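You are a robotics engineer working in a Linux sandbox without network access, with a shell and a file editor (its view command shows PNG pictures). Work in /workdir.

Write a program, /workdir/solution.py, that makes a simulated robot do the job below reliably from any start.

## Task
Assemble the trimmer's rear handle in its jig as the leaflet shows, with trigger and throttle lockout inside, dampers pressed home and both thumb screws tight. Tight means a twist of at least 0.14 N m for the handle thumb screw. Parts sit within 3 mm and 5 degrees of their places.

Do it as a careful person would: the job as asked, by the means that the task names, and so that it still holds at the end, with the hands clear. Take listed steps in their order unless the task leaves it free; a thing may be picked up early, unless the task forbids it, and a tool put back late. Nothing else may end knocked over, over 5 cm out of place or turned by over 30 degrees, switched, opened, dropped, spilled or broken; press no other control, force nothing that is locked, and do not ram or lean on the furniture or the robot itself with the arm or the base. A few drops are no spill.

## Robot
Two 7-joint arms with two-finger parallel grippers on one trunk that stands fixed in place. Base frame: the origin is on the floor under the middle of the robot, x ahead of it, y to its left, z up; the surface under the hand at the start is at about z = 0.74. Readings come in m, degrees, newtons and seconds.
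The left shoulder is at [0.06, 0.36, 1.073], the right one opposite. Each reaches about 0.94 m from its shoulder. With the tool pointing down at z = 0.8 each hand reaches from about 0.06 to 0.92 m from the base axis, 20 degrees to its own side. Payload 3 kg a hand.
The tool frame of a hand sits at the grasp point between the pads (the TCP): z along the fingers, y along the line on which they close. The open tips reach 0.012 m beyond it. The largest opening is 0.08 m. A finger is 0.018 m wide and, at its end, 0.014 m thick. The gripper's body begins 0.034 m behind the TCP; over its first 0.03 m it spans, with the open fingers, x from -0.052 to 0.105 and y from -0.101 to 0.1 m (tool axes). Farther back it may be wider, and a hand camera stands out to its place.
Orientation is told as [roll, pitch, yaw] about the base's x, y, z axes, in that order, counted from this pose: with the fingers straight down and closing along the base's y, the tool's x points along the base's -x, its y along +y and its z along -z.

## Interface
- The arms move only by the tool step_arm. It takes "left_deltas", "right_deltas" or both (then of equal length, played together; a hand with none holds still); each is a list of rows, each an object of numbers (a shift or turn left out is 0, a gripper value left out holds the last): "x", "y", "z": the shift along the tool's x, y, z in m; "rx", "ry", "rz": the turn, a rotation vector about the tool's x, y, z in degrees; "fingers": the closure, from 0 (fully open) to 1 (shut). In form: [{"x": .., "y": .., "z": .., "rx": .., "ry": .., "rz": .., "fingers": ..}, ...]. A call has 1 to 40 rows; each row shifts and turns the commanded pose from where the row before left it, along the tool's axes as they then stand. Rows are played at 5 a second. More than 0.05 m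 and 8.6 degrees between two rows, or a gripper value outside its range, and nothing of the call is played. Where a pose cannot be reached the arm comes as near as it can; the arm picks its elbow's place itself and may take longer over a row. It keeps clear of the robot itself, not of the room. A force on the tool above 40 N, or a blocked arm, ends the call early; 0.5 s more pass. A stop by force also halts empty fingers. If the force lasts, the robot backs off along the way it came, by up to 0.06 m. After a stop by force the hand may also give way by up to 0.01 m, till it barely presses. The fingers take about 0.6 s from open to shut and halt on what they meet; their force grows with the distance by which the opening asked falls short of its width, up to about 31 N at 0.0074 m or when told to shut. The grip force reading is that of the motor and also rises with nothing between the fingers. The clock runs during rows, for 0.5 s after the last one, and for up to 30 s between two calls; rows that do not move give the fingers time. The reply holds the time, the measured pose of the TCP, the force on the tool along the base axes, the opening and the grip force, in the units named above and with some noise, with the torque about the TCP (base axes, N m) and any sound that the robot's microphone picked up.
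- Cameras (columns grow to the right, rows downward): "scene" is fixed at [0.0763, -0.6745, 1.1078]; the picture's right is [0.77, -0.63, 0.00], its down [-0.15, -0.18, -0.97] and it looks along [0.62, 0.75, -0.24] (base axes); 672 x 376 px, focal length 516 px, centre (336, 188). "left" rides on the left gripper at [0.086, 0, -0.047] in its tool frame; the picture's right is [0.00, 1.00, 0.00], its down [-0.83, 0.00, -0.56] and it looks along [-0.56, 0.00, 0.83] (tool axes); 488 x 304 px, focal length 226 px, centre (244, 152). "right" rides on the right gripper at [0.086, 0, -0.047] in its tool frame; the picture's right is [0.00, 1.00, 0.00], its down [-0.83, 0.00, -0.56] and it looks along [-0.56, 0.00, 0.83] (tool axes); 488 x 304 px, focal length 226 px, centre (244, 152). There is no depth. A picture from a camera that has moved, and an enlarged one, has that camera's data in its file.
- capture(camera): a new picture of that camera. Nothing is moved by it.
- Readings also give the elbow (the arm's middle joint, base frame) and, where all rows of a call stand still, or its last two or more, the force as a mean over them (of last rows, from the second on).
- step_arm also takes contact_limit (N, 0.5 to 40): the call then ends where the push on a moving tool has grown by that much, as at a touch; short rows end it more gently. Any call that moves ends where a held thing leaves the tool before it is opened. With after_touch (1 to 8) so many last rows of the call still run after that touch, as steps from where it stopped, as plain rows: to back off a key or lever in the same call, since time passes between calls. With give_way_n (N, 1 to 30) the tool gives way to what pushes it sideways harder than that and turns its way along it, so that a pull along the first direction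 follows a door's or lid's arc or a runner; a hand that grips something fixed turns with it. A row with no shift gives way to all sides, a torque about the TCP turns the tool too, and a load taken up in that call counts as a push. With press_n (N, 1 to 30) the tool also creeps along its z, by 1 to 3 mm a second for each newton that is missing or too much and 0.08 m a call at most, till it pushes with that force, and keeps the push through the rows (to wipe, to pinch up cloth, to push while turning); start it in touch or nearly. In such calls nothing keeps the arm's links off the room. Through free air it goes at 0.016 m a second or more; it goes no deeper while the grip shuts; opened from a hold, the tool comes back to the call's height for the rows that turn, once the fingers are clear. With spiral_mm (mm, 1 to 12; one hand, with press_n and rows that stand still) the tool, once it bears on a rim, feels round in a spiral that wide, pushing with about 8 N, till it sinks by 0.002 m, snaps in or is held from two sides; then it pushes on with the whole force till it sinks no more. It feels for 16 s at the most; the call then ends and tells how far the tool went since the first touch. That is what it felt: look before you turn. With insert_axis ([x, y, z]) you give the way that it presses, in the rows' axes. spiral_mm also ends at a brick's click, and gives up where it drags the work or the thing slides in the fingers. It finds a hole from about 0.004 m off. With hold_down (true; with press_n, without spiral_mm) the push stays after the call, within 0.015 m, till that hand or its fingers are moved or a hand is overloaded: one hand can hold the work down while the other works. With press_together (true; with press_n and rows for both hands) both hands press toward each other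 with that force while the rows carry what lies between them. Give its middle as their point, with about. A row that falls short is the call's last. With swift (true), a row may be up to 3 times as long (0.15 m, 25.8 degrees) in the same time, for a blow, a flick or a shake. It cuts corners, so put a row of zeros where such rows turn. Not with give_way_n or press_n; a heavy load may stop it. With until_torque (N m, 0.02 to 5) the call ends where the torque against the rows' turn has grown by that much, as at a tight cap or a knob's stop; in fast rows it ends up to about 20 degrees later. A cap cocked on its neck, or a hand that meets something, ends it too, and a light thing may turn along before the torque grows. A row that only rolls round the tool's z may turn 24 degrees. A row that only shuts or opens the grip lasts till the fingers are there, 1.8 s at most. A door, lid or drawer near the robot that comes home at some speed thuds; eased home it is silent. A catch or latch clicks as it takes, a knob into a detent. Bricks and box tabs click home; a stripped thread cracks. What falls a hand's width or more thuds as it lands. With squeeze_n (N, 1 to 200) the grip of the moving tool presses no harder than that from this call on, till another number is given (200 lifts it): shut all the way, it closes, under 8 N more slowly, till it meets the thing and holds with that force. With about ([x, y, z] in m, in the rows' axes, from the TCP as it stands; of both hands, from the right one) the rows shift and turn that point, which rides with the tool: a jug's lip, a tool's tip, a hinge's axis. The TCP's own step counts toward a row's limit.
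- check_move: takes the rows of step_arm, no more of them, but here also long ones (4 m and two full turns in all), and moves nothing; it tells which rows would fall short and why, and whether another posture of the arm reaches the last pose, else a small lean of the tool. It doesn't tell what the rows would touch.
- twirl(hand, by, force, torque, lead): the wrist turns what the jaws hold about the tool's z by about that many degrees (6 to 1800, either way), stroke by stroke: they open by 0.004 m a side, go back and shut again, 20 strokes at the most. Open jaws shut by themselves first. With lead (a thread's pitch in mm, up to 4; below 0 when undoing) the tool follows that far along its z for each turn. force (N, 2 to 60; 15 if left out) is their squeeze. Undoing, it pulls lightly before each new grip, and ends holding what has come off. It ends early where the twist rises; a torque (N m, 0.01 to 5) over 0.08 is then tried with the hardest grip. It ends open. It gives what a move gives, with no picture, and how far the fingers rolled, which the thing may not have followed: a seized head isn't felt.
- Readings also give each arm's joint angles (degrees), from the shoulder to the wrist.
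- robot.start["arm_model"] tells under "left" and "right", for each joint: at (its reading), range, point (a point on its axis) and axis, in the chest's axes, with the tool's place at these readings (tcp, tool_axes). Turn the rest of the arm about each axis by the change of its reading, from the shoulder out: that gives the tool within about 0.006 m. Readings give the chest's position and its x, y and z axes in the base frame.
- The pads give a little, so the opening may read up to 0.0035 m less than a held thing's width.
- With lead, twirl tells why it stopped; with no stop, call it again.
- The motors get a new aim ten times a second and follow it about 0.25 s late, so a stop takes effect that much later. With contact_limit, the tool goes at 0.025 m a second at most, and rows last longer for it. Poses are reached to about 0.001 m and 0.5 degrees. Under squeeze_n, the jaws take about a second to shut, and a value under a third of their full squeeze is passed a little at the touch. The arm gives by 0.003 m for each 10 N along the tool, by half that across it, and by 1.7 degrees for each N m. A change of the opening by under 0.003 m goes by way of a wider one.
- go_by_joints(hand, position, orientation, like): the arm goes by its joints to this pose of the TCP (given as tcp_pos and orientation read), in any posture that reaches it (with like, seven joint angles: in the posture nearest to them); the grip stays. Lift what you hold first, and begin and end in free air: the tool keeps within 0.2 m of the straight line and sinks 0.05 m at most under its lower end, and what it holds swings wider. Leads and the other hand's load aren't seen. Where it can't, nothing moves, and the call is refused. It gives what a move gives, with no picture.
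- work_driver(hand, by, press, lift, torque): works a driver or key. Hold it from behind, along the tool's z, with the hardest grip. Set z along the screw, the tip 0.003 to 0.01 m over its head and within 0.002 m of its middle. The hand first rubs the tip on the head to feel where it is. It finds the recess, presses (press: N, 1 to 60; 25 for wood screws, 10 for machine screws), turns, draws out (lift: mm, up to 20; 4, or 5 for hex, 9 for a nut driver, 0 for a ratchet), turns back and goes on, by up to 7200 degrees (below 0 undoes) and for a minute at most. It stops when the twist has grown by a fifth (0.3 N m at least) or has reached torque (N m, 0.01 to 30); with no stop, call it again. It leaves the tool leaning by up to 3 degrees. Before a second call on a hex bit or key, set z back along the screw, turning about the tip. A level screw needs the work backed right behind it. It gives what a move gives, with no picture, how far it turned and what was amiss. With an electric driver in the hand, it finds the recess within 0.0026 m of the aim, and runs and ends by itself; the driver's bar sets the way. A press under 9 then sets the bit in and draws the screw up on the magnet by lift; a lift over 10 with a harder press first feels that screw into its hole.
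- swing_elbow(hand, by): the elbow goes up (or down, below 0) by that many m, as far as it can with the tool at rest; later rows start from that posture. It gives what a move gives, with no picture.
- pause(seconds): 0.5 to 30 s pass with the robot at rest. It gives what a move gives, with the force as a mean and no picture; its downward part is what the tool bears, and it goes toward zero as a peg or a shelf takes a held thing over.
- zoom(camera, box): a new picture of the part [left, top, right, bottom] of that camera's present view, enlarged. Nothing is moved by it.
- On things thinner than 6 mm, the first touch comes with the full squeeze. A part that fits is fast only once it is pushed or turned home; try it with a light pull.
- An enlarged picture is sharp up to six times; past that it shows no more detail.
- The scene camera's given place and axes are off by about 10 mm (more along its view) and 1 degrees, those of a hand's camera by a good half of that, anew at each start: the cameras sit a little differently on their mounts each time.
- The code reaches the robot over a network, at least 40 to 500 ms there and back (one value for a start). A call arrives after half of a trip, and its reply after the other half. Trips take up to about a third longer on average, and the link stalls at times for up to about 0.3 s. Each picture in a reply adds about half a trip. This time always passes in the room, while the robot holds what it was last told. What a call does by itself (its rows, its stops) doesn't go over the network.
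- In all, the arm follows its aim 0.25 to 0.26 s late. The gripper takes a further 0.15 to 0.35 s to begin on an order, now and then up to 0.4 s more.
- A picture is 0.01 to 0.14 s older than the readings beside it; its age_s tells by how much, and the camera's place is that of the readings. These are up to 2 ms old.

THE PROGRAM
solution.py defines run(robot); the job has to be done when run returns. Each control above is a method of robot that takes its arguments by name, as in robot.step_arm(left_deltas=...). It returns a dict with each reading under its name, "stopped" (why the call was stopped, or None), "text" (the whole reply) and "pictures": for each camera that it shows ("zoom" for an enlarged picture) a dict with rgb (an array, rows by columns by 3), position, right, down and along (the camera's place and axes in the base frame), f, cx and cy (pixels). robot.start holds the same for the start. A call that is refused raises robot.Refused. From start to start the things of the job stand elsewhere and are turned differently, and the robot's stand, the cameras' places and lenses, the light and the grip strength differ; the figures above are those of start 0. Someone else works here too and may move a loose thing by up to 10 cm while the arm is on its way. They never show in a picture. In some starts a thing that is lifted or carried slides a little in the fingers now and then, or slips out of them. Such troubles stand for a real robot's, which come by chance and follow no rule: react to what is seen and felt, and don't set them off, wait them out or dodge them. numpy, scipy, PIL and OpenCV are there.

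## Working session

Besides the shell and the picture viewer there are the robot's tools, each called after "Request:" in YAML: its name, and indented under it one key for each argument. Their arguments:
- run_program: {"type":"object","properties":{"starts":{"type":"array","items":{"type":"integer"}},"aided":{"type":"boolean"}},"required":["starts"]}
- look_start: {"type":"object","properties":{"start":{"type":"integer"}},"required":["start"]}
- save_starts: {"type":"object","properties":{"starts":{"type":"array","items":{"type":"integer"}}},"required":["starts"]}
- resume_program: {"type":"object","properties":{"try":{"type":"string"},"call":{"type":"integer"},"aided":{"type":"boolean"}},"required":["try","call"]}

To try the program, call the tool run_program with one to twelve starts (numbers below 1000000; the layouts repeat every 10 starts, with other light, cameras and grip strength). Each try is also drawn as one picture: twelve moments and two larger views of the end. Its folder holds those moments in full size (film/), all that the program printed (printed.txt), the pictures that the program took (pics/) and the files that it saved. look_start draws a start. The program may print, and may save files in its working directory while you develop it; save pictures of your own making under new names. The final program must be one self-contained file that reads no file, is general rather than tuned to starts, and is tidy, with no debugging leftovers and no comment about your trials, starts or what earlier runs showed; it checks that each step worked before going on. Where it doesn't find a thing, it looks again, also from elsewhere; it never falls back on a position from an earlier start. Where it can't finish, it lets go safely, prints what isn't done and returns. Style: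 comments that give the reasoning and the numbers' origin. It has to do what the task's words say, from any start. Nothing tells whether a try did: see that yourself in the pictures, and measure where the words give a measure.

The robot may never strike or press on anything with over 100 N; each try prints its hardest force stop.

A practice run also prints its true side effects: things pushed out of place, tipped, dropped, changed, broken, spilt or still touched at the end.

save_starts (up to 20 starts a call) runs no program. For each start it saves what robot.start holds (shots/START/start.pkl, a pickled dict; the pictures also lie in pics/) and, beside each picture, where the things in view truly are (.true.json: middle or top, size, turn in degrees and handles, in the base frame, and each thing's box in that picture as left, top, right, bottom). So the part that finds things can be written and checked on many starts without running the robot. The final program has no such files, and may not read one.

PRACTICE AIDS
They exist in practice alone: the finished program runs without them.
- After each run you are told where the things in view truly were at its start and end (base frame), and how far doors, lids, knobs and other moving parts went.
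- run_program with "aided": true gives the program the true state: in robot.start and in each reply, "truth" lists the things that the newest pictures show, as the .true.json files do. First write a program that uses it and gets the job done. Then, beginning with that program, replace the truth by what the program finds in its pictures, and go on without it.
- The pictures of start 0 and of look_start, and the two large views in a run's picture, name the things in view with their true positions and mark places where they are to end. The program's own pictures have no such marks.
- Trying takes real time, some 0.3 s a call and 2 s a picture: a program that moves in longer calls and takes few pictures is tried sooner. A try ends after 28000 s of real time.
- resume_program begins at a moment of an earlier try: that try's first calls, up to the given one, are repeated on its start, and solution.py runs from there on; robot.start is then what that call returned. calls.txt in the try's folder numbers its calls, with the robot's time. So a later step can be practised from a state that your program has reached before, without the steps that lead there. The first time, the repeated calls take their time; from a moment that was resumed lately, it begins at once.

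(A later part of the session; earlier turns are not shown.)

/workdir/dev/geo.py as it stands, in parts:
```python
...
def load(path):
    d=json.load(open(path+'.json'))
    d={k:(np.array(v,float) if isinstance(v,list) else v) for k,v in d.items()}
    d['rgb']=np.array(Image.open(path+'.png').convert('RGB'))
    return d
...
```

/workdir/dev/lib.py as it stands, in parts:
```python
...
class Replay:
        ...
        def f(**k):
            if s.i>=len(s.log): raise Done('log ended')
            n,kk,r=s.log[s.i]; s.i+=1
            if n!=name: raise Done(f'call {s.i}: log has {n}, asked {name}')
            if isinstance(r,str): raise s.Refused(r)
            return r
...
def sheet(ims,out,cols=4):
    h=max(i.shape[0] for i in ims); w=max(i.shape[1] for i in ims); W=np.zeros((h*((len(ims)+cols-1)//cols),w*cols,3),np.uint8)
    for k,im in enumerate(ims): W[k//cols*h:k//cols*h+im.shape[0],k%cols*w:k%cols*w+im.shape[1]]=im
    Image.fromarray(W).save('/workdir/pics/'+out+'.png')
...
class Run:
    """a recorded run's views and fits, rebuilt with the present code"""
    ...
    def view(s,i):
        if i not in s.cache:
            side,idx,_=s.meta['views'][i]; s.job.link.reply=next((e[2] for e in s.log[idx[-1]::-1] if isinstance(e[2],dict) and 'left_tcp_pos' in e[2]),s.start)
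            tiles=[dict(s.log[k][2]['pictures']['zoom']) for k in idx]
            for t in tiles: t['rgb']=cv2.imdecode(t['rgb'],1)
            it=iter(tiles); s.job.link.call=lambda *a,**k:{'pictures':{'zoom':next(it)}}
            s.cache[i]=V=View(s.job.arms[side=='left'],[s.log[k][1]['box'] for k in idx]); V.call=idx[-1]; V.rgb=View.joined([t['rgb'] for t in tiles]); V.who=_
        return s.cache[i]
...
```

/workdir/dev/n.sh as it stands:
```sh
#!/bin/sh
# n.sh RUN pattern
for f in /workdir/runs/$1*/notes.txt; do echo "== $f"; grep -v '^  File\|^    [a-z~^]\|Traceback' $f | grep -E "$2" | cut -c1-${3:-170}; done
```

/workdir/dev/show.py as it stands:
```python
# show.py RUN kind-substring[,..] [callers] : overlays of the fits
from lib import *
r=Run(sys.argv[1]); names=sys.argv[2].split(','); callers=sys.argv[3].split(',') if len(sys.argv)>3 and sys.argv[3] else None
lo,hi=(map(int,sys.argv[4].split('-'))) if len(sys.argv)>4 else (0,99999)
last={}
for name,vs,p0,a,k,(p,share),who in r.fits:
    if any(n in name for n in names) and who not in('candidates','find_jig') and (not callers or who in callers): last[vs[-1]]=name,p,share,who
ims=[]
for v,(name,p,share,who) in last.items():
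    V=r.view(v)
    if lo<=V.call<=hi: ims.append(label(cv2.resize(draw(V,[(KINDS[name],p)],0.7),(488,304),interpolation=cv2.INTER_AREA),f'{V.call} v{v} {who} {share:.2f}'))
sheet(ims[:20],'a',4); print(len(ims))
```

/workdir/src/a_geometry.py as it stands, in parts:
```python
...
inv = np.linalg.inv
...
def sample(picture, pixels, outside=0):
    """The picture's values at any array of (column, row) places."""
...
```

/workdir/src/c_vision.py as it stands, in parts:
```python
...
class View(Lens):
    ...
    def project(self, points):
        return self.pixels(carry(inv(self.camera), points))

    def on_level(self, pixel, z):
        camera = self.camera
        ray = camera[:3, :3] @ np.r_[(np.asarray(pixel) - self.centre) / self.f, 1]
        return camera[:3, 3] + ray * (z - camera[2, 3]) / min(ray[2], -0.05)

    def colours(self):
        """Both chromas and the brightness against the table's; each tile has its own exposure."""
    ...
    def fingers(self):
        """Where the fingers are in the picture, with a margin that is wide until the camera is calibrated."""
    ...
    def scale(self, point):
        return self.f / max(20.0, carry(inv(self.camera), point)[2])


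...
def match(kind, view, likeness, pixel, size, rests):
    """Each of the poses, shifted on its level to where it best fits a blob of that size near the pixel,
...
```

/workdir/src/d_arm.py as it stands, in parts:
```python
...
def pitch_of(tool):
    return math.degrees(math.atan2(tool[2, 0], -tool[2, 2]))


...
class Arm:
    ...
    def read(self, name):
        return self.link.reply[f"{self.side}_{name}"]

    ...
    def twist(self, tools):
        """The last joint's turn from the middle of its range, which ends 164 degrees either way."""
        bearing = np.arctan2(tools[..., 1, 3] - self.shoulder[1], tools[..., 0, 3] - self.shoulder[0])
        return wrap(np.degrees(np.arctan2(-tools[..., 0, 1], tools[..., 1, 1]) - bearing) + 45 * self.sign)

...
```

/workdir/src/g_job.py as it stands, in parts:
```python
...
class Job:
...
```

```bash
cd /workdir/dev; cat slips.py; ./py slips.py 01; for s in 1 2 3 5 6 8 9; do echo "-- $s"; cat ../runs/017_start$s/printed.txt | cut -c1-150; done
```

```text
# slips.py RUNPREFIX : each loss of a held part, with the truth after it
import pickle,sys,glob,re
for d in sorted(glob.glob(f'/workdir/runs/{sys.argv[1]}*/')):
    try: start,log=pickle.load(open(d+'log.pkl','rb'))
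    except Exception: continue
    kind=None; grips=0
    for l in open(d+'notes.txt'):
        m=re.match(r'\s*(\d+) plan (.*?) (left|right) .*pitch (\S+)',l)
        if m: kind,side,pitch=m.group(2,3,4)
        if ' in hand' in l: took=int(l.split()[0]); grips+=1
        if 'slipped' in l or 'SLID' in l:
            c=int(l.split()[0]); T=lambda i:next(e[2]['time_s'] for e in log[i::-1] if isinstance(e[2],dict) and 'time_s' in e[2])
            key={'upper shell':'upper handle','throttle lockout':'lockout'}.get(kind,kind)
            after=next(([(*[round(1000*v) for v in t['centre']],t.get('yaw'),t.get('tilt')) for t in e[2]['truth'] if key in t['name']] for e in log[c+1:] if isinstance(e[2],dict) and any(key in t['name'] for t in e[2].get('truth',[]))),None)
            r=next(e[2] for e in log[c-1::-1] if isinstance(e[2],dict) and 'time_s' in e[2])
            print(d.split('/')[-2],c,'SLID' if 'SLID' in l else 'SLIP',kind,'pitch',pitch,f'+{T(c-1)-T(took):.0f}s',[round(1000*v) for v in r[side+'_tcp_pos']],after,r.get('heard') or '',(r['stopped'] or '')[:50])
    print(d.split('/')[-2],'grips',grips)
-- 1
Trying again: the damper doesn't go in.
Trying again: the damper doesn't go in.
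Trying again: the damper doesn't go in.
Trying again: the damper doesn't go in.
Trying again: the damper doesn't go in.
Trying again: the damper doesn't go in.
Trying again: the damper doesn't go in.
Stopped: 8 tries have failed. Not done: damper, damper, cable guide, stop switch, return spring, trigger, throttle lockout, upper shell, thumb screw, 
calls 429 cpu 37.6
-- 2
Trying again: the lower shell doesn't fit its pictures.
Trying again: the lower shell doesn't fit its pictures.
Trying again: the right arm fell 15 mm and 6 degrees short.
Stopped: 3 tries have failed. Not done: damper, damper, cable guide, stop switch, return spring, trigger, throttle lockout, upper shell, thumb screw, 
calls 144 cpu 10.1
-- 3
Trying again: the cable guide doesn't go in.
Trying again: the return spring isn't where it was.
Trying again: the return spring isn't where it was.
Stopped: the return spring is nowhere to be seen. Not done: return spring, trigger, throttle lockout, upper shell, thumb screw, thumb screw.
calls 393 cpu 67.5
-- 5
Trying again: there is no way to take the return spring.
Trying again: there is no way to take the return spring.
Trying again: there is no way to take the return spring.
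Trying again: there is no way to take the return spring.
Trying again: there is no way to take the return spring.
Trying again: the return spring isn't where it was.
Trying again: there is no way to take the return spring.
Trying again: the part has slipped out of the fingers.
Stopped: 8 tries have failed. Not done: return spring, trigger, throttle lockout, upper shell, thumb screw, thumb screw.
calls 286 cpu 57.4
-- 6
Trying again: the part has slipped out of the fingers.
Trying again: the damper isn't where it was.
Trying again: the part has slipped out of the fingers.
Trying again: the part has slipped out of the fingers.
Trying again: the return spring isn't where it was.
Trying again: the right arm fell 10 mm and 9 degrees short.
Trying again: the right arm fell 10 mm and 8 degrees short.
Trying again: the right arm fell 5 mm and 4 degrees short.
Trying again: the right arm fell 11 mm and 9 degrees short.
Trying again: the right arm fell 6 mm and 4 degrees short.
Trying again: the right arm fell 10 mm and 9 degrees short.
Stopped: 8 tries have failed. Not done: return spring, trigger, throttle lockout, upper shell, thumb screw, thumb screw.
calls 728 cpu 168.8
-- 8
Trying again: the lower shell doesn't fit its pictures.
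Trying again: the cable guide isn't seen as it was in the fingers.
Trying again: the part has slipped out of the fingers.
Trying again: the return spring isn't where it was.
Trying again: the return spring isn't where it was.
Trying again: the return spring isn't where it was.
Trying again: the return spring isn't where it was.
Trying again: the return spring isn't where it was.
Trying again: the return spring isn't where it was.
Trying again: the return spring isn't where it was.
Stopped: 8 tries have failed. Not done: return spring, trigger, throttle lockout, upper shell, thumb screw, thumb screw.
calls 412 cpu 77.0
-- 9
Trying again: the return spring isn't where it was.
Trying again: the return spring isn't where it was.
Trying again: the return spring isn't where it was.
Trying again: the part has slipped out of the fingers.
Stopped: the return spring is nowhere to be seen. Not done: return spring, trigger, throttle lockout, upper shell, thumb screw, thumb screw.
calls 411 cpu 75.3Traceback (most recent call last):
  File "/workdir/dev/slips.py", line 7, in <module>
    for l in open(d+'notes.txt'):
             ~~~~^^^^^^^^^^^^^^^
FileNotFoundError: [Errno 2] No such file or directory: '/workdir/runs/010_start0/notes.txt'
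```

```bash
cd /workdir/dev; ./py slips.py 017; ./n.sh 017_start1 "." 170 | sed -n 15,75p
```

```text
017_start1 113 SLID damper pitch 2.56 +9s [772, -86, 799] [(662, 107, 749, -43.0, 0), (772, -86, 785, -109.0, 7)]  
017_start1 118 SLID damper pitch 2.56 +16s [772, -86, 789] [(662, 107, 749, -43.0, 0), (771, -85, 785, -100.0, 4)]  stopped in row 10 (right hand): it sank and bears 
017_start1 234 SLID damper pitch 1.86 +41s [773, -79, 813] [(662, 107, 749, -43.0, 0), (773, -80, 773, 8.0, 1)]  
017_start1 grips 8
017_start2 grips 0
017_start3 182 SLID cable guide pitch 0.01 +15s [752, -246, 782] [(751, -252, 765, -90.0, 0)]  stopped in row 10 (right hand): it sank and bears 
017_start3 grips 6
017_start5 177 SLID cable guide pitch 0.00 +4s [752, -96, 811] [(750, -103, 778, -90.0, 1)]  
017_start5 185 SLID cable guide pitch 0.00 +12s [750, -96, 783] [(750, -102, 765, -90.0, 0)]  
017_start5 285 SLIP return spring pitch 36.00 +2s [790, 47, 839] None  stopped in row 10 (left hand): the held thing left
017_start5 grips 6
017_start6 73 SLIP damper pitch 0.00 +3s [770, -232, 838] [(711, -400, 749, 109.0, 0), (696, -251, 761, -172.0, 0)]  stopped in row 13 (right hand): the held thing lef
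017_start6 179 SLIP cable guide pitch 0.00 +3s [667, -151, 838] [(637, -114, 749, -41.0, 0)]  stopped in row 13 (right hand): the held thing lef
017_start6 215 SLIP cable guide pitch -0.00 +2s [602, -116, 840] [(632, -112, 749, -55.0, 0)]  stopped in row 9 (left hand): the held thing left 
017_start6 grips 8
017_start7 134 SLID cable guide pitch 0.00 +12s [749, -296, 781] [(749, -302, 765, -90.0, 0)]  stopped in row 9 (right hand): the force on the to
017_start7 grips 13
017_start8 185 SLID cable guide pitch 0.00 +15s [750, -195, 782] [(693, -247, 749, -179.0, 0)]  stopped in row 9 (right hand): the force on the to
017_start8 187 SLIP cable guide pitch 0.00 +23s [686, -253, 798] [(693, -247, 749, -179.0, 0)]  stopped in row 21 (right hand): the held thing lef
017_start8 grips 6
017_start9 186 SLID stop switch pitch -6.00 +26s [805, -180, 780] [(808, -184, 765, -137.0, 0)]  
017_start9 275 SLIP return spring pitch 6.00 +5s [796, -106, 818] [(741, -79, 757, -97.0, 90)]  stopped in row 19 (right hand): the held thing lef
017_start9 grips 5
 61 damper [(1.02, 660, 107, 0), (0.97, 585, -138, 1)]
 61 thumb screw [(1.02, 804, -152, -1), (0.98, 786, -360, 0)]
 61 return spring [(0.95, 641, -151, 0), (0.63, 604, -145, 0), (0.61, 978, -181, 0), (0.59, 802, -142, 0)]
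 61 plan damper right direct cost 1.26 pitch 0.00 -0.00 yaw 45.00 grip [0 0 23.5] stretch 492.76 681.25
 65   measured damper 1 [587.44 -137.24 740.39 0 0 0.87] change [2.17 1.25 0.01] 1.00
 65 plan damper right direct cost 0.64 pitch 0.00 -0.00 yaw 45.00 grip [0 0 23.5] stretch 495.19 681.25
 68     lower [-0.66 1.16 0.59] [-0.3, -0.3, -0.3] None None
 69   measured damper 2 [587.43 -137.27 740.43 0 0 0.87] change [-0.01 -0.03 0.05] 0.25
 72   shut 16.60 37.90 [-0.4, 0.6, 0.3]
 73   in hand [-1.56 -1.44 0.8 -0.03 0.01 -0.23] 0.60
 76   hold [0 0] 0.80 0.80 fit [1.2 0.02 -1.28 -0.18 1.17 -0.07] 1.00 16.60
 84   hold [0 0] 0.78 0.78 fit [1.91 -0.1 -1.36 -0.33 -1.07 -0.04] 1.00 16.60
 84   aligned [0.38 0.18 -0.44] 0.33
 85     lower [-0.15 -0.2 -16.42] [-1.1, -0.4, 1.3] stopped in row 6 (right hand): the force None
 86     pressed 12 {'spiral_mm': 3} [-0.1, 0.3, 0.6] snap d): it sank and bears again, or is held from two sides; the commanded pose is now the measured one
 87   hold [0 0] 0.77 0.77 fit [2.86 -0.15 -1.74 -0.14 -1.88 -0.03] 0.97 16.60
 87   gap -0.38 [-2.05 -1.7 0.38]
 93   shell [767.92 -5.63 752.38 0 0 -90.06] 0.82 change [1.12 -0.58 -0 0 0 0.02]
 95   share 0.70
 95   sits damper [0.56 -0.04 2.69] 2.66 [1.13 -2.86 104.96] time 148.10
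 95 plan damper right direct cost 1.32 pitch 2.56 -0.00 yaw 165.00 grip [0 0 23.5] stretch 672.93 680.35
 97   measured damper 1 [773.73 -85.2 759.05 -1.06 -2.45 14.91] change [0.91 0.61 -0.03] 0.87
 97 plan damper right direct cost 0.66 pitch 2.56 -0.00 yaw 165.00 grip [0 0 23.5] stretch 673.99 680.35
 99     lower [0.58 -0.6 -0.17] [0.4, 0.6, 0.8] None None
100   measured damper 2 [773.63 -85.28 758.81 -1.06 -2.45 14.91] change [-0.1 -0.09 -0.24] 0.78
104   shut 16.70 38.30 [0.7, 0.7, -0.6]
105   in hand [0.09 -0 -0.23 -0.29 -0 -0.15] 0.82
108   hold [0 0] 0.78 0.78 fit [1.28 -0.2 0.44 0.13 -6.67 0.01] 0.97 16.70
113   hold [-0.15 -0.6] 0.39 0.48 fit [-0.21 -0.23 1.01 1.2 0.29 0.04] 0.97 16.40
113   SLID
115   hold [0 0] 0.94 0.94 fit [-0.18 0.14 0.13 0.55 0.01 0.12] 0.95 16.40
115   aligned [-0.19 0.29 -0.24] 0.29
116     lower [-0.97 -0.74 -18.64] [-0.4, 0.0, 0.3] stopped in row 5 (right hand): the force None
117     pressed 12 {'spiral_mm': 3} [0.0, -0.4, 2.6] None d): it sank and bears again, or is held from two sides; the commanded pose is now the measured one
118   hold [0 1.2] 0.41 0.61 fit [-0.09 0.11 -1.11 2.3 -2.18 0.19] 0.95 16.60
118   SLID
118   gap 9.35 [-0.7 0.23 -9.35]
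121   hold [0.15 -0.15] 0.63 0.64 fit [0.09 0.55 0.32 -0.45 -1.72 -0.06] 0.99 15.80
121   aligned [-0.21 0.18 -0.95] 0.36
122     lower [-0.9 -0.97 -12.45] [-0.3, -0.1, 0.5] stopped in row 8 (right hand): the force None
123     pressed 12 {} [-3.8, 0.4, 10.9] None 
124   hold [0.3 0.15] 0.54 0.55 fit [0.29 0.46 -0.05 -0.03 -3.45 -0.1] 0.98 15.80
124   gap 9.55 [-1.7 -1.27 -9.55]
128   hold [0.3 0.15] 0.51 0.53 fit [0.39 0.4 -0.02 -0.29 -3.96 -0.14] 0.99 15.80
128   aligned [-0.11 -0.19 -0.55] 0.22
129     lower [-0.1 0.53 -12.15] [0.1, -0.2, 0.1] stopped in row 9 (right hand): the force None
130     pressed 12 {} [-1.6, -0.1, 12.1] None 
131   hold [0.3 0.15] 0.54 0.55 fit [0.35 0.4 -0.1 -0.23 -3.43 -0.1] 0.98 15.80
131   gap 9.75 [-2.1 -0.37 -9.75]
133 TROUBLE the damper doesn't go in
136   hold [0.15 0.15] 0.51 0.52 fit [0.32 0.48 -0.14 -0.26 -3.42 -0.07] 1.00 15.80
138     lower [-0.47 -0.33 -13.03] [0.6, 0.3, 0.0] stopped in row 3 (right hand): the force None
141 plan damper right direct cost 0.66 pitch 2.57 -0.00 yaw 165.00 grip [0 0 23.5] stretch 673.93 680.35
143   measured damper 1 [770.76 -82.22 758.86 -1.05 -2.46 14.91] change [-3.01 3.17 0.06] 0.90
143 plan damper right direct cost 0.66 pitch 2.57 -0.00 yaw 165.00 grip [0 0 23.5] stretch 672.31 680.35
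145     lower [-0.09 -0.33 -0.87] [-0.6, -0.5, 0.8] None None
146   measured damper 2 [770.65 -82.24 758.97 -1.05 -2.46 14.91] change [-0.11 -0.02 0.11] 0.41
148   shut 15.70 38.00 [0.0, 1.6, 2.3]
149   in hand [0.58 -0.54 0.97 0.16 -0.03 -0.05] 0.64
152   hold [0 0] 0.76 0.76 fit [3.7 0.14 -2 -0.2 -6 -0.02] 1.00 15.70
155   hold [0 0] 0.77 0.77 fit [4.2 0.2 -2.12 0.1 -6.79 -0.03] 1.00 15.70
```

```bash
cd /workdir/dev; cat > lifts.py <<'E'
# lifts.py RUNPREFIX : the true pose of each held part in the tool's frame, over the hold
import pickle,sys,glob,re,numpy as np
from scipy.spatial.transform import Rotation as R
for d in sorted(glob.glob(f'/workdir/runs/{sys.argv[1]}*/')):
    try: start,log=pickle.load(open(d+'log.pkl','rb')); L=open(d+'notes.txt').readlines()
    except Exception: continue
    print('==',d)
    for l in L:
        m=re.match(r'\s*(\d+) plan (.*?) (left|right) .*pitch (\S+)',l)
        if m: kind,side,pitch=m.group(2,3,4)
        if ' in hand' in l:
            c=int(l.split()[0]); key={'upper shell':'upper handle','throttle lockout':'lockout'}.get(kind,kind); out=[]; last=None; t0=None
            for n,k,r in log[c-2:]:
                if not isinstance(r,dict) or 'time_s' not in r: continue
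                if t0 is not None and any('fingers' in row for row in k.get(side+'_deltas',[])): break
                t0=t0 or r['time_s']; tcp=1000*np.array(r[side+'_tcp_pos']); M=R.from_euler('xyz',r[side+'_orientation'],degrees=True)
                T=sorted([t for t in r.get('truth',[]) if key in t['name']],key=lambda t:np.linalg.norm(1000*np.array(t['centre'])-tcp))
                if not T: continue
                o=M.inv().apply(1000*np.array(T[0]['centre'])-tcp)
                if last is None or np.abs(o-last[0]).max()>1.6 or abs(T[0]['tilt']-last[1])>2: out.append(f"+{r['time_s']-t0:.1f}s {o.round(0)} t{T[0]['tilt']} o{1000*r[side+'_opening']:.1f}"); last=o,T[0]['tilt']
                if r[side+'_opening']<0.004: break
            print(c,kind[:12],' | '.join(out)[:200])
E
./py lifts.py 017
```

```text
== /workdir/runs/017_start1/
73 damper +0.0s [ -1.   0. -15.] t0 o16.6
105 damper +0.0s [  1.  -0. -16.] t0 o16.7 | +7.1s [  0.  -0. -16.] t3 o16.7 | +8.6s [  0.   0. -17.] t6 o16.5 | +18.3s [  1.  -1. -15.] t10 o16.6 | +19.9s [  0.  -0. -15.] t4 o15.8 | +23.8s [  1.   0. -16.] t1 
149 damper +0.0s [ -2.   0. -14.] t4 o15.7 | +8.8s [ -3.   0. -14.] t7 o15.7 | +12.7s [ -3.   1. -14.] t0 o15.8 | +54.2s [ -3.   0. -14.] t3 o15.8
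204 damper +0.0s [ -2.   1. -14.] t4 o17.2 | +5.7s [ -3.  -0. -15.] t13 o16.1 | +7.2s [ -2.   0. -15.] t7 o16.0 | +11.3s [ -2.  -0. -15.] t3 o15.7 | +43.3s [ -1.   0. -14.] t6 o15.7 | +44.8s [ -2.   0. -15.] t1 
247 damper +0.0s [ -2.   0. -13.] t4 o16.0 | +14.0s [ -2.   0. -13.] t1 o16.0 | +22.8s [ -3.  -0. -14.] t4 o16.0
297 damper +0.0s [ -3.  -0. -13.] t4 o16.0 | +36.0s [ -5.   0. -13.] t3 o16.0 | +42.5s [ -4.  -0. -13.] t6 o16.0 | +43.9s [ -3.   0. -13.] t3 o16.0
338 damper +0.0s [ -3.   0. -12.] t4 o15.9
390 damper +0.0s [ -2.  -1. -13.] t4 o16.0
== /workdir/runs/017_start2/
== /workdir/runs/017_start3/
74 damper +0.0s [ -0.  -0. -15.] t0 o15.8
100 damper +0.0s [ -0.  -0. -14.] t1 o15.9
127 cable guide +0.0s [ -0.  -6. -17.] t1 o10.8 | +21.5s [ -2.  -6. -16.] t7 o10.8
172 cable guide +0.0s [ -1.  -6. -17.] t0 o10.9
204 stop switch +0.0s [  5.   0. -15.] t0 o18.8
256 return sprin +0.0s [  2.   0. -17.] t1 o8.8
== /workdir/runs/017_start5/
77 damper +0.0s [ -1.  -0. -13.] t0 o16.3
109 damper +0.0s [  3.  -0. -15.] t0 o15.9
140 damper +0.0s [  1.   0. -17.] t0 o15.6 | +4.7s [  1.   1. -17.] t5 o15.6 | +20.0s [  0.   0. -17.] t0 o15.6
174 cable guide +0.0s [ -1.   6. -17.] t0 o10.5 | +6.2s [ -0.   6. -19.] t0 o10.5
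205 stop switch +0.0s [ -4.  -0. -17.] t1 o18.7
283 return sprin +0.0s [  2.   0. -10.] t0 o9.7 | +4.5s [ -42.  -29. -141.] t149 o0.0
== /workdir/runs/017_start6/
71 damper +0.0s [ -1.   0. -13.] t0 o16.8 | +4.9s [-76.   1. -77.] t0 o0.0
97 damper +0.0s [ -2.   0. -15.] t0 o16.5
144 damper +0.0s [  0.  -0. -14.] t0 o17.0
177 cable guide +0.0s [  0.  -6. -17.] t0 o10.7 | +4.8s [ -5.  48. -89.] t0 o0.0
213 cable guide +0.0s [ 4. -0. -7.] t0 o11.1 | +4.2s [ -1.  30. -91.] t0 o0.0
240 cable guide +0.0s [ -0.  -6. -16.] t0 o10.8
275 stop switch +0.0s [  1.   0. -14.] t0 o21.3
303 return sprin +0.0s [  0.  -1. -15.] t0 o9.3 | +5.8s [  0.  -0. -17.] t0 o8.8
== /workdir/runs/017_start7/
71 damper +0.0s [ -0.  -0. -14.] t0 o17.1
94 damper +0.0s [ -1.  -0. -13.] t0 o17.3
125 cable guide +0.0s [ -1.  -6. -16.] t0 o10.7
151 stop switch +0.0s [ -4.   0. -15.] t0 o19.0
198 return sprin +0.0s [ 0. -0. -9.] t0 o10.0
317 return sprin +0.0s [  2.   0. -15.] t0 o9.9
345 trigger +0.0s [ -3.   6. -14.] t0 o24.1
376 throttle loc +0.0s [ 23. -17.  -7.] t0 o14.9
395 throttle loc +0.0s [-23.  17. -14.] t0 o14.7
420 upper shell +0.0s [-12. -83. -13.] t0 o51.2
439 upper shell +0.0s [  5. -50.  -7.] t0 o23.8
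470 thumb screw +0.0s [  0.   0. -16.] t0 o21.2
510 thumb screw +0.0s [  0.   0. -15.] t0 o21.1
== /workdir/runs/017_start8/
118 damper +0.0s [ -0.   0. -14.] t0 o16.4
145 damper +0.0s [ -2.   0. -15.] t0 o16.4
173 cable guide +0.0s [ -1.   6. -17.] t0 o10.6 | +25.2s [  9.  -3. -49.] t0 o0.0
214 cable guide +0.0s [ -1.   6. -16.] t1 o10.8
245 stop switch +0.0s [ -5.   0. -15.] t0 o18.8
277 return sprin +0.0s [  1.  -0. -10.] t0 o9.1
== /workdir/runs/017_start9/
76 damper +0.0s [ -1.  -0. -14.] t0 o16.5
101 damper +0.0s [ -0.  -0. -13.] t0 o16.7
131 cable guide +0.0s [ -2.  -6. -16.] t0 o10.7
163 stop switch +0.0s [  4.   0. -15.] t0 o19.1
273 return sprin +0.0s [  1.   1. -15.] t1 o9.2 | +6.5s [ 51. -40. -56.] t90 o0.0
```

```bash
cd /workdir/dev; ./py show.py 017_start1 damper "" 60-100
```

```text
9
```

View /workdir/pics/a.png

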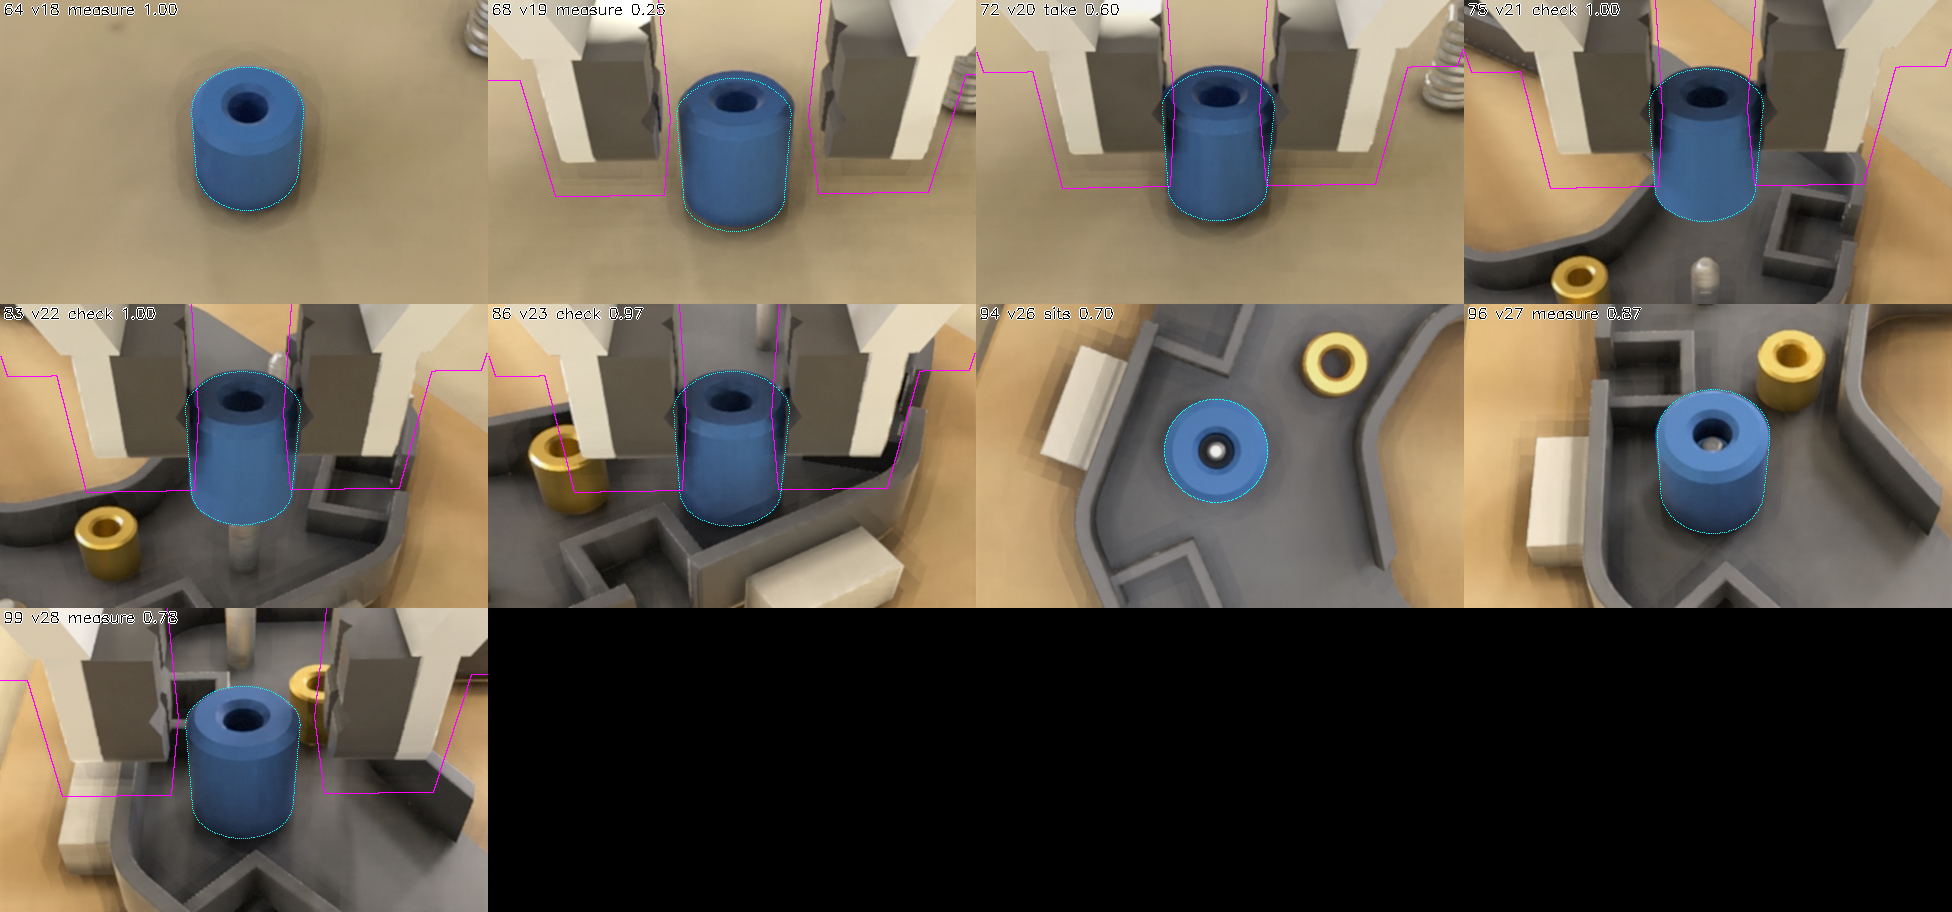

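```bash
cd /workdir/dev; cat > /tmp/p.py <<'E'
from lib import *
for run in ['017_start6','017_start7','017_start2']:
    start,log=pickle.load(open(glob.glob(f'/workdir/runs/{run}*/log.pkl')[0],'rb'))
    class R: pass
    R.start=start; j=Job(R)
    if run.endswith('6'):
        for s in('left','right'): print(s,[(q['range'],np.round(q['axis'],2).tolist()) for q in start['arm_model'][s]['joints']] if 'joints' in start['arm_model'][s] else start['arm_model'][s])
    last={}
    for i,(n,k,r) in enumerate(log):
        if isinstance(r,dict) and 'time_s' in r:
            j.link.reply=r
            for a in j.arms:
                q=np.array(a.read('joint angles')); p=a.pose
                if a.side not in last or np.abs(q-last[a.side])[[2,4]].max()>25:
                    last[a.side]=q
                    print(run[-1],i+1,a.side[0],q.round().astype(int),p[:3,3].round(),'bear',round(math.degrees(math.atan2(*(p[:2,3]-a.shoulder[:2])[::-1]))),'twist',round(float(a.twist(p))),'pitch',round(pitch_of(p)))
E
./py /tmp/p.py | cut -c1-420 | head -70
```

```text
left {'at': [27.25, -0.01, 8.72, 128.74, 0.0, 51.28, 35.96], 'range': [[-164.0, 164.0], [-99.0, 99.0], [-164.0, 164.0], [6.0, 174.0], [-164.0, 164.0], [-33.0, 179.0], [-209.0, 119.0]], 'point': [[0.06, 0.36, 0.0], [0.06, 0.36, 0.0], [0.06, 0.36, 0.316], [0.1267, 0.3116, 0.316], [0.411, 0.1053, 0.1401], [0.411, 0.1053, 0.1401], [0.4822, 0.0536, 0.0331]], 'axis': [[0.0, 0.0, -1.0], [0.4579, 0.889, 0.0], [0.0001, 0.0, -
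right {'at': [-10.63, -11.8, 0.82, 143.87, 0.23, 47.93, -9.99], 'range': [[-164.0, 164.0], [-99.0, 99.0], [-164.0, 164.0], [6.0, 174.0], [-164.0, 164.0], [-33.0, 179.0], [-209.0, 119.0]], 'point': [[0.06, -0.36, 0.0], [0.06, -0.36, 0.0], [-0.0035, -0.3481, 0.3093], [0.076, -0.3618, 0.3262], [0.4113, -0.4205, 0.1302], [0.4113, -0.4205, 0.1302], [0.498, -0.4357, 0.0232]], 'axis': [[0.0, 0.0, 1.0], [0.1845, 0.9828, 0.0]
6 1 r [-14 -15  -3 157  -1  38 -16] [ 429. -470.  940.] bear -17 twist -28 pitch 0
6 1 l [ 27   0   9 129   0  51  36] [ 482.   54. 1006.] bear -36 twist 81 pitch 0
6 2 l [   0    5    0  140  -31    1 -148] [636. 310. 983.] bear -5 twist -130 pitch 34
6 17 l [  11  -18  -30  157  -14   40 -155] [430. 471. 943.] bear 17 twist -120 pitch 0
6 19 r [ -36    6   31  141   13    0 -198] [ 637. -420.  983.] bear -6 twist 141 pitch 34
6 24 r [   4   25    1  111  -17   11 -159] [ 776. -280.  981.] bear 6 twist 129 pitch 34
6 44 r [ 27  58 -11  57  18  73  42] [763. -74. 879.] bear 22 twist -95 pitch 10
6 49 r [  7 -17 -25 157 -11  38  -8] [ 430. -469.  940.] bear -16 twist -28 pitch 0
6 50 l [  33   62    8   64  -15   21 -172] [ 731. -186.  869.] bear -39 twist -135 pitch 34
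6 56 l [ 31  60  -6  57  21  57 -70] [762. -36. 865.] bear -29 twist -13 pitch -14
6 62 l [ 39 -27 -60 156 -34  44  26] [429. 470. 939.] bear 17 twist 46 pitch 0
6 74 r [  -3   31    7  116  -49   -1 -138] [ 728. -240.  893.] bear 10 twist 135 pitch 34
6 79 r [ 14  42  -4  81  -8  60 -66] [ 767. -253.  898.] bear 9 twist 27 pitch 10
6 84 r [  39   39  -43  124  -66  -26 -107] [ 654. -257.  843.] bear 10 twist 135 pitch 34
6 86 r [  -9   37   20  101  -15   46 -132] [ 709. -256.  855.] bear 9 twist 96 pitch -2
6 114 r [   5   37    5  111  -52   -2 -135] [ 726. -166.  860.] bear 16 twist 135 pitch 34
6 118 r [ -28   41   26  103  -25   42 -154] [ 710. -403.  824.] bear -4 twist 124 pitch 0
6 121 r [  -2   23  -11  129  -57  -10 -128] [ 666. -397.  893.] bear -4 twist 135 pitch 34
6 126 r [  7  30 -11 102  -5  51 -66] [ 701. -421.  898.] bear -5 twist 27 pitch 10
6 131 r [  31   35  -51  133  -62  -30 -111] [ 620. -432.  862.] bear -7 twist 135 pitch 34
6 133 r [ -30   33   23  111  -17   41 -130] [ 672. -445.  843.] bear -8 twist 96 pitch -2
6 164 r [  -3   38   14  108  -69    2 -124] [ 726. -166.  859.] bear 16 twist 135 pitch 34
6 166 r [   1   34    1  110 -107   -5  -80] [ 683. -242.  844.] bear 11 twist 135 pitch 34
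6 168 r [ 18  32  10 113  -9  36 -27] [604. -75. 826.] bear 28 twist -12 pitch 0
6 180 r [   7   23    1  124  -87   -6 -102] [ 630. -168.  893.] bear 19 twist 135 pitch 34
6 185 r [ 10  29  10 104 -18  52 -58] [ 671. -177.  898.] bear 17 twist 27 pitch 10
6 190 r [   6   26    9  119 -120   -2  -70] [ 596. -130.  864.] bear 23 twist 135 pitch 34
6 192 r [  -3   37   27  105  -21   45 -128] [ 650. -118.  843.] bear 22 twist 96 pitch -2
6 196 r [   8   28    6  125  -75   -2 -116] [ 601. -124.  842.] bear 24 twist 135 pitch 28
6 198 r [  -5   37   30  106  -24   45 -126] [ 646. -113.  848.] bear 23 twist 96 pitch -2
6 202 r [-12 -15  -4 157  -2  38 -69] [ 430. -469.  940.] bear -16 twist 25 pitch 0
6 203 l [ 59  57 -28  74  28  55 -12] [ 632. -112.  816.] bear -40 twist 46 pitch 0
6 216 l [ 30 -22 -50 156 -26  41 -82] [429. 471. 939.] bear 17 twist -56 pitch 0
6 217 r [   0   19   14  127 -118   -2  -74] [ 562. -137.  893.] bear 24 twist 135 pitch 34
6 222 r [ 11  22  13 116 -20  48 -56] [ 604. -141.  898.] bear 22 twist 27 pitch 10
6 227 r [   4   26   10  120 -121   -2  -69] [ 593. -129.  864.] bear 23 twist 135 pitch 34
6 229 r [  -2   37   27  106  -21   44 -128] [ 646. -115.  844.] bear 23 twist 96 pitch -2
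6 235 r [ 23  39   1 110  -1  32 -10] [ 628. -106.  778.] bear 24 twist -35 pitch 0
6 263 r [   0   38   10  109  -64    0 -126] [ 725. -167.  858.] bear 16 twist 135 pitch 34
6 267 r [ 15  28 -30 127  27  31  41] [ 583. -511.  823.] bear -16 twist -105 pitch 0
6 277 r [ 11  58  -3  68   4  55 -36] [ 808. -235.  807.] bear 10 twist -12 pitch 0
6 287 r [   5   37    5  110  -59   -2 -130] [ 725. -166.  859.] bear 16 twist 135 pitch 34
6 293 r [ 24  50 -21  80 -20  61 -68] [ 773. -338.  863.] bear 2 twist 41 pitch 34
6 321 r [   6   41    5  106  -43   -1 -144] [ 755. -166.  850.] bear 16 twist 135 pitch 34
6 323 r [ 40  65 -25  56 -11  69 -74] [ 785. -112.  851.] bear 19 twist 42 pitch 34
6 325 r [   7   41    4  106  -40   -1 -146] [ 756. -166.  850.] bear 16 twist 135 pitch 34
6 327 r [ 40  65 -26  55 -10  69 -75] [ 786. -110.  851.] bear 19 twist 42 pitch 34
6 329 r [   5   36    7  108  -34    2 -152] [ 756. -165.  892.] bear 16 twist 135 pitch 34
6 334 r [ 24  54 -12  63   0  68 -70] [ 797. -175.  898.] bear 14 twist 27 pitch 10
6 339 r [   5   39    1  110  -40   -4 -145] [ 747. -219.  842.] bear 12 twist 135 pitch 34
6 341 r [   3   54   12   68  -10   60 -136] [ 801. -216.  854.] bear 11 twist 96 pitch -2
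6 345 r [   0   42    7  104  -46    0 -142] [ 772. -213.  850.] bear 12 twist 135 pitch 34
6 347 r [   1   62   18   54  -16   68 -135] [ 826. -211.  862.] bear 11 twist 96 pitch -2
6 351 r [  -1   44   10  102  -55    2 -135] [ 768. -185.  844.] bear 14 twist 135 pitch 34
6 353 r [   1   64   23   53  -21   68 -134] [ 820. -180.  852.] bear 13 twist 96 pitch -2
6 357 r [  -2   43   14  102  -61    4 -131] [ 757. -165.  846.] bear 16 twist 135 pitch 34
6 359 r [   0   62   27   57  -24   67 -132] [ 809. -158.  857.] bear 15 twist 96 pitch -2
6 363 r [-17 -15   0 157   0  38 -62] [ 429. -470.  939.] bear -17 twist 17 pitch 0
6 369 l [  35   29  -21  106    0   14 -161] [776. 170. 984.] bear -15 twist -120 pitch 34
6 379 l [  46  -33  -67  155  -42   48 -135] [430. 472. 938.] bear 17 twist -120 pitch 0
6 380 r [ -35    6   31  141   12    0 -198] [ 637. -421.  982.] bear -6 twist 141 pitch 34
6 385 r [   4   25    1  111  -18   11 -158] [ 776. -280.  982.] bear 6 twist 129 pitch 34
6 390 r [  38   12  -18  128  -44   12 -118] [ 637. -120.  984.] bear 23 twist 112 pitch 34
6 397 r [   7   60   11   56   -9   66 -137] [ 816. -180.  861.] bear 13 twist 95 pitch -2
6 401 r [   7   43    7  103  -47    1 -141] [ 753. -131.  846.] bear 18 twist 135 pitch 34
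6 403 r [   8   63   19   52  -16   68 -135] [ 807. -123.  856.] bear 18 twist 96 pitch -2
6 407 r [ -5 -16 -12 157  -6  38 -61] [ 429. -470.  941.] bear -17 twist 20 pitch 0
6 413 l [ 142  -30 -128  114  -71   26 -117] [726. 220. 982.] bear -12 twist -123 pitch 34
```

```bash
cd /workdir/dev; cat > /tmp/p.py <<'E'
from lib import *
r=Run('017_start9')
def coils(view,level):
    spacing=0.5
    x,y=view.on_level(view.centre,level)[:2]
    steps=np.arange(-220,220,spacing)
    spots=np.stack(np.broadcast_arrays(x+steps[np.abs(steps)<170,None],y+steps,level),-1)
    light=sample(np.where(view.fingers(),0,view.colours()[2]),view.project(spots))
    light=light-cv2.GaussianBlur(light,(0,0),1/spacing)
    light=light.clip(-0.06,0.06)
    u,v=np.mgrid[-16:17,-16:17]*spacing
    best=0
    for a in np.radians(np.arange(0,180,12)):
        t=u*np.cos(a)+v*np.sin(a); s=-u*np.sin(a)+v*np.cos(a); w=np.exp(-t*t/(2*3.5**2)-s*s/(2*1.5**2)); w/=w.sum()
        e=np.hypot(*[cv2.filter2D(light,-1,(w*f(2*np.pi*t/2.0)).astype(np.float32)) for f in (np.cos,np.sin)])
        best=np.maximum(best,e)
    best=cv2.GaussianBlur(best,(0,0),2/spacing)
    return spots,best,light
ims=[]
for i,(side,idx,who) in enumerate(r.meta['views']):
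    if idx[-1]>275 and len(idx)==4:
        V=r.view(i); spots,e,light=coils(V,760)
        pk=np.argwhere((e==cv2.dilate(e,np.ones((31,31))))&(e>0.002)); pk=sorted(pk,key=lambda p:-e[tuple(p)])[:5]
        print(V.call,side[0],round(V.scale(V.on_level(V.centre,752)),1),[(*spots[tuple(p)][:2].round().astype(int).tolist(),round(1000*float(e[tuple(p)]),1)) for p in pk])
        if len(ims)<2: ims+=[np.dstack([(e/0.02*255).clip(0,255).astype(np.uint8)]*3),np.dstack([(128+light/0.06*127).clip(0,255).astype(np.uint8)]*3)]
        r.cache.clear()
sheet(ims,'a',2)
E
./py /tmp/p.py
```

```text
281 r 2.0 [(736, -79, 14.2), (693, -105, 10.2), (693, -129, 9.9), (693, -119, 9.1), (693, -72, 8.9)]
286 r 2.0 [(737, -80, 16.1), (796, -102, 10.6), (793, -122, 9.9), (756, -194, 9.7), (693, -108, 9.5)]
316 l 1.4 [(850, 364, 7.3), (602, 373, 6.2), (636, 211, 5.1), (533, 251, 5.1), (681, 365, 4.8)]
321 l 1.4 [(726, -40, 7.0), (973, 101, 7.0), (973, 30, 6.6), (798, -33, 6.5), (845, 27, 6.4)]
327 l 1.4 [(744, -80, 11.5), (730, -80, 9.0), (785, -94, 7.2), (793, -22, 6.6), (758, 170, 6.4)]
334 r 1.4 [(760, -197, 6.4), (829, -415, 6.3), (747, -203, 5.0), (786, -197, 4.6), (821, -328, 4.4)]
340 r 1.4 [(738, -79, 7.3), (728, -104, 7.1), (727, -136, 6.7), (992, -127, 6.5), (823, -153, 6.2)]
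346 r 1.4 [(732, -80, 7.6), (769, -154, 6.3), (740, -19, 5.9), (751, -193, 5.9), (691, -222, 5.8)]
372 l 1.4 [(745, 565, 8.7), (775, 540, 7.1), (738, 362, 6.7), (795, 376, 6.6), (797, 584, 6.6)]
377 l 1.4 [(749, 3, 6.6), (690, 27, 6.2), (939, 99, 6.0), (782, 175, 5.6), (842, 28, 5.3)]
382 l 1.4 [(745, -80, 11.9), (707, -86, 8.5), (708, -121, 8.4), (707, -68, 8.1), (686, -114, 8.0)]
389 r 1.4 [(797, -185, 5.6), (762, -212, 5.2), (702, -150, 5.1), (745, -206, 5.0), (774, -152, 4.9)]
394 r 1.4 [(738, -81, 8.8), (803, -39, 6.3), (845, -224, 6.2), (692, -121, 5.7), (772, -67, 5.7)]
400 r 1.4 [(708, -123, 8.1), (747, -81, 7.7), (729, -86, 6.5), (728, -73, 6.3), (531, 88, 6.0)]
```

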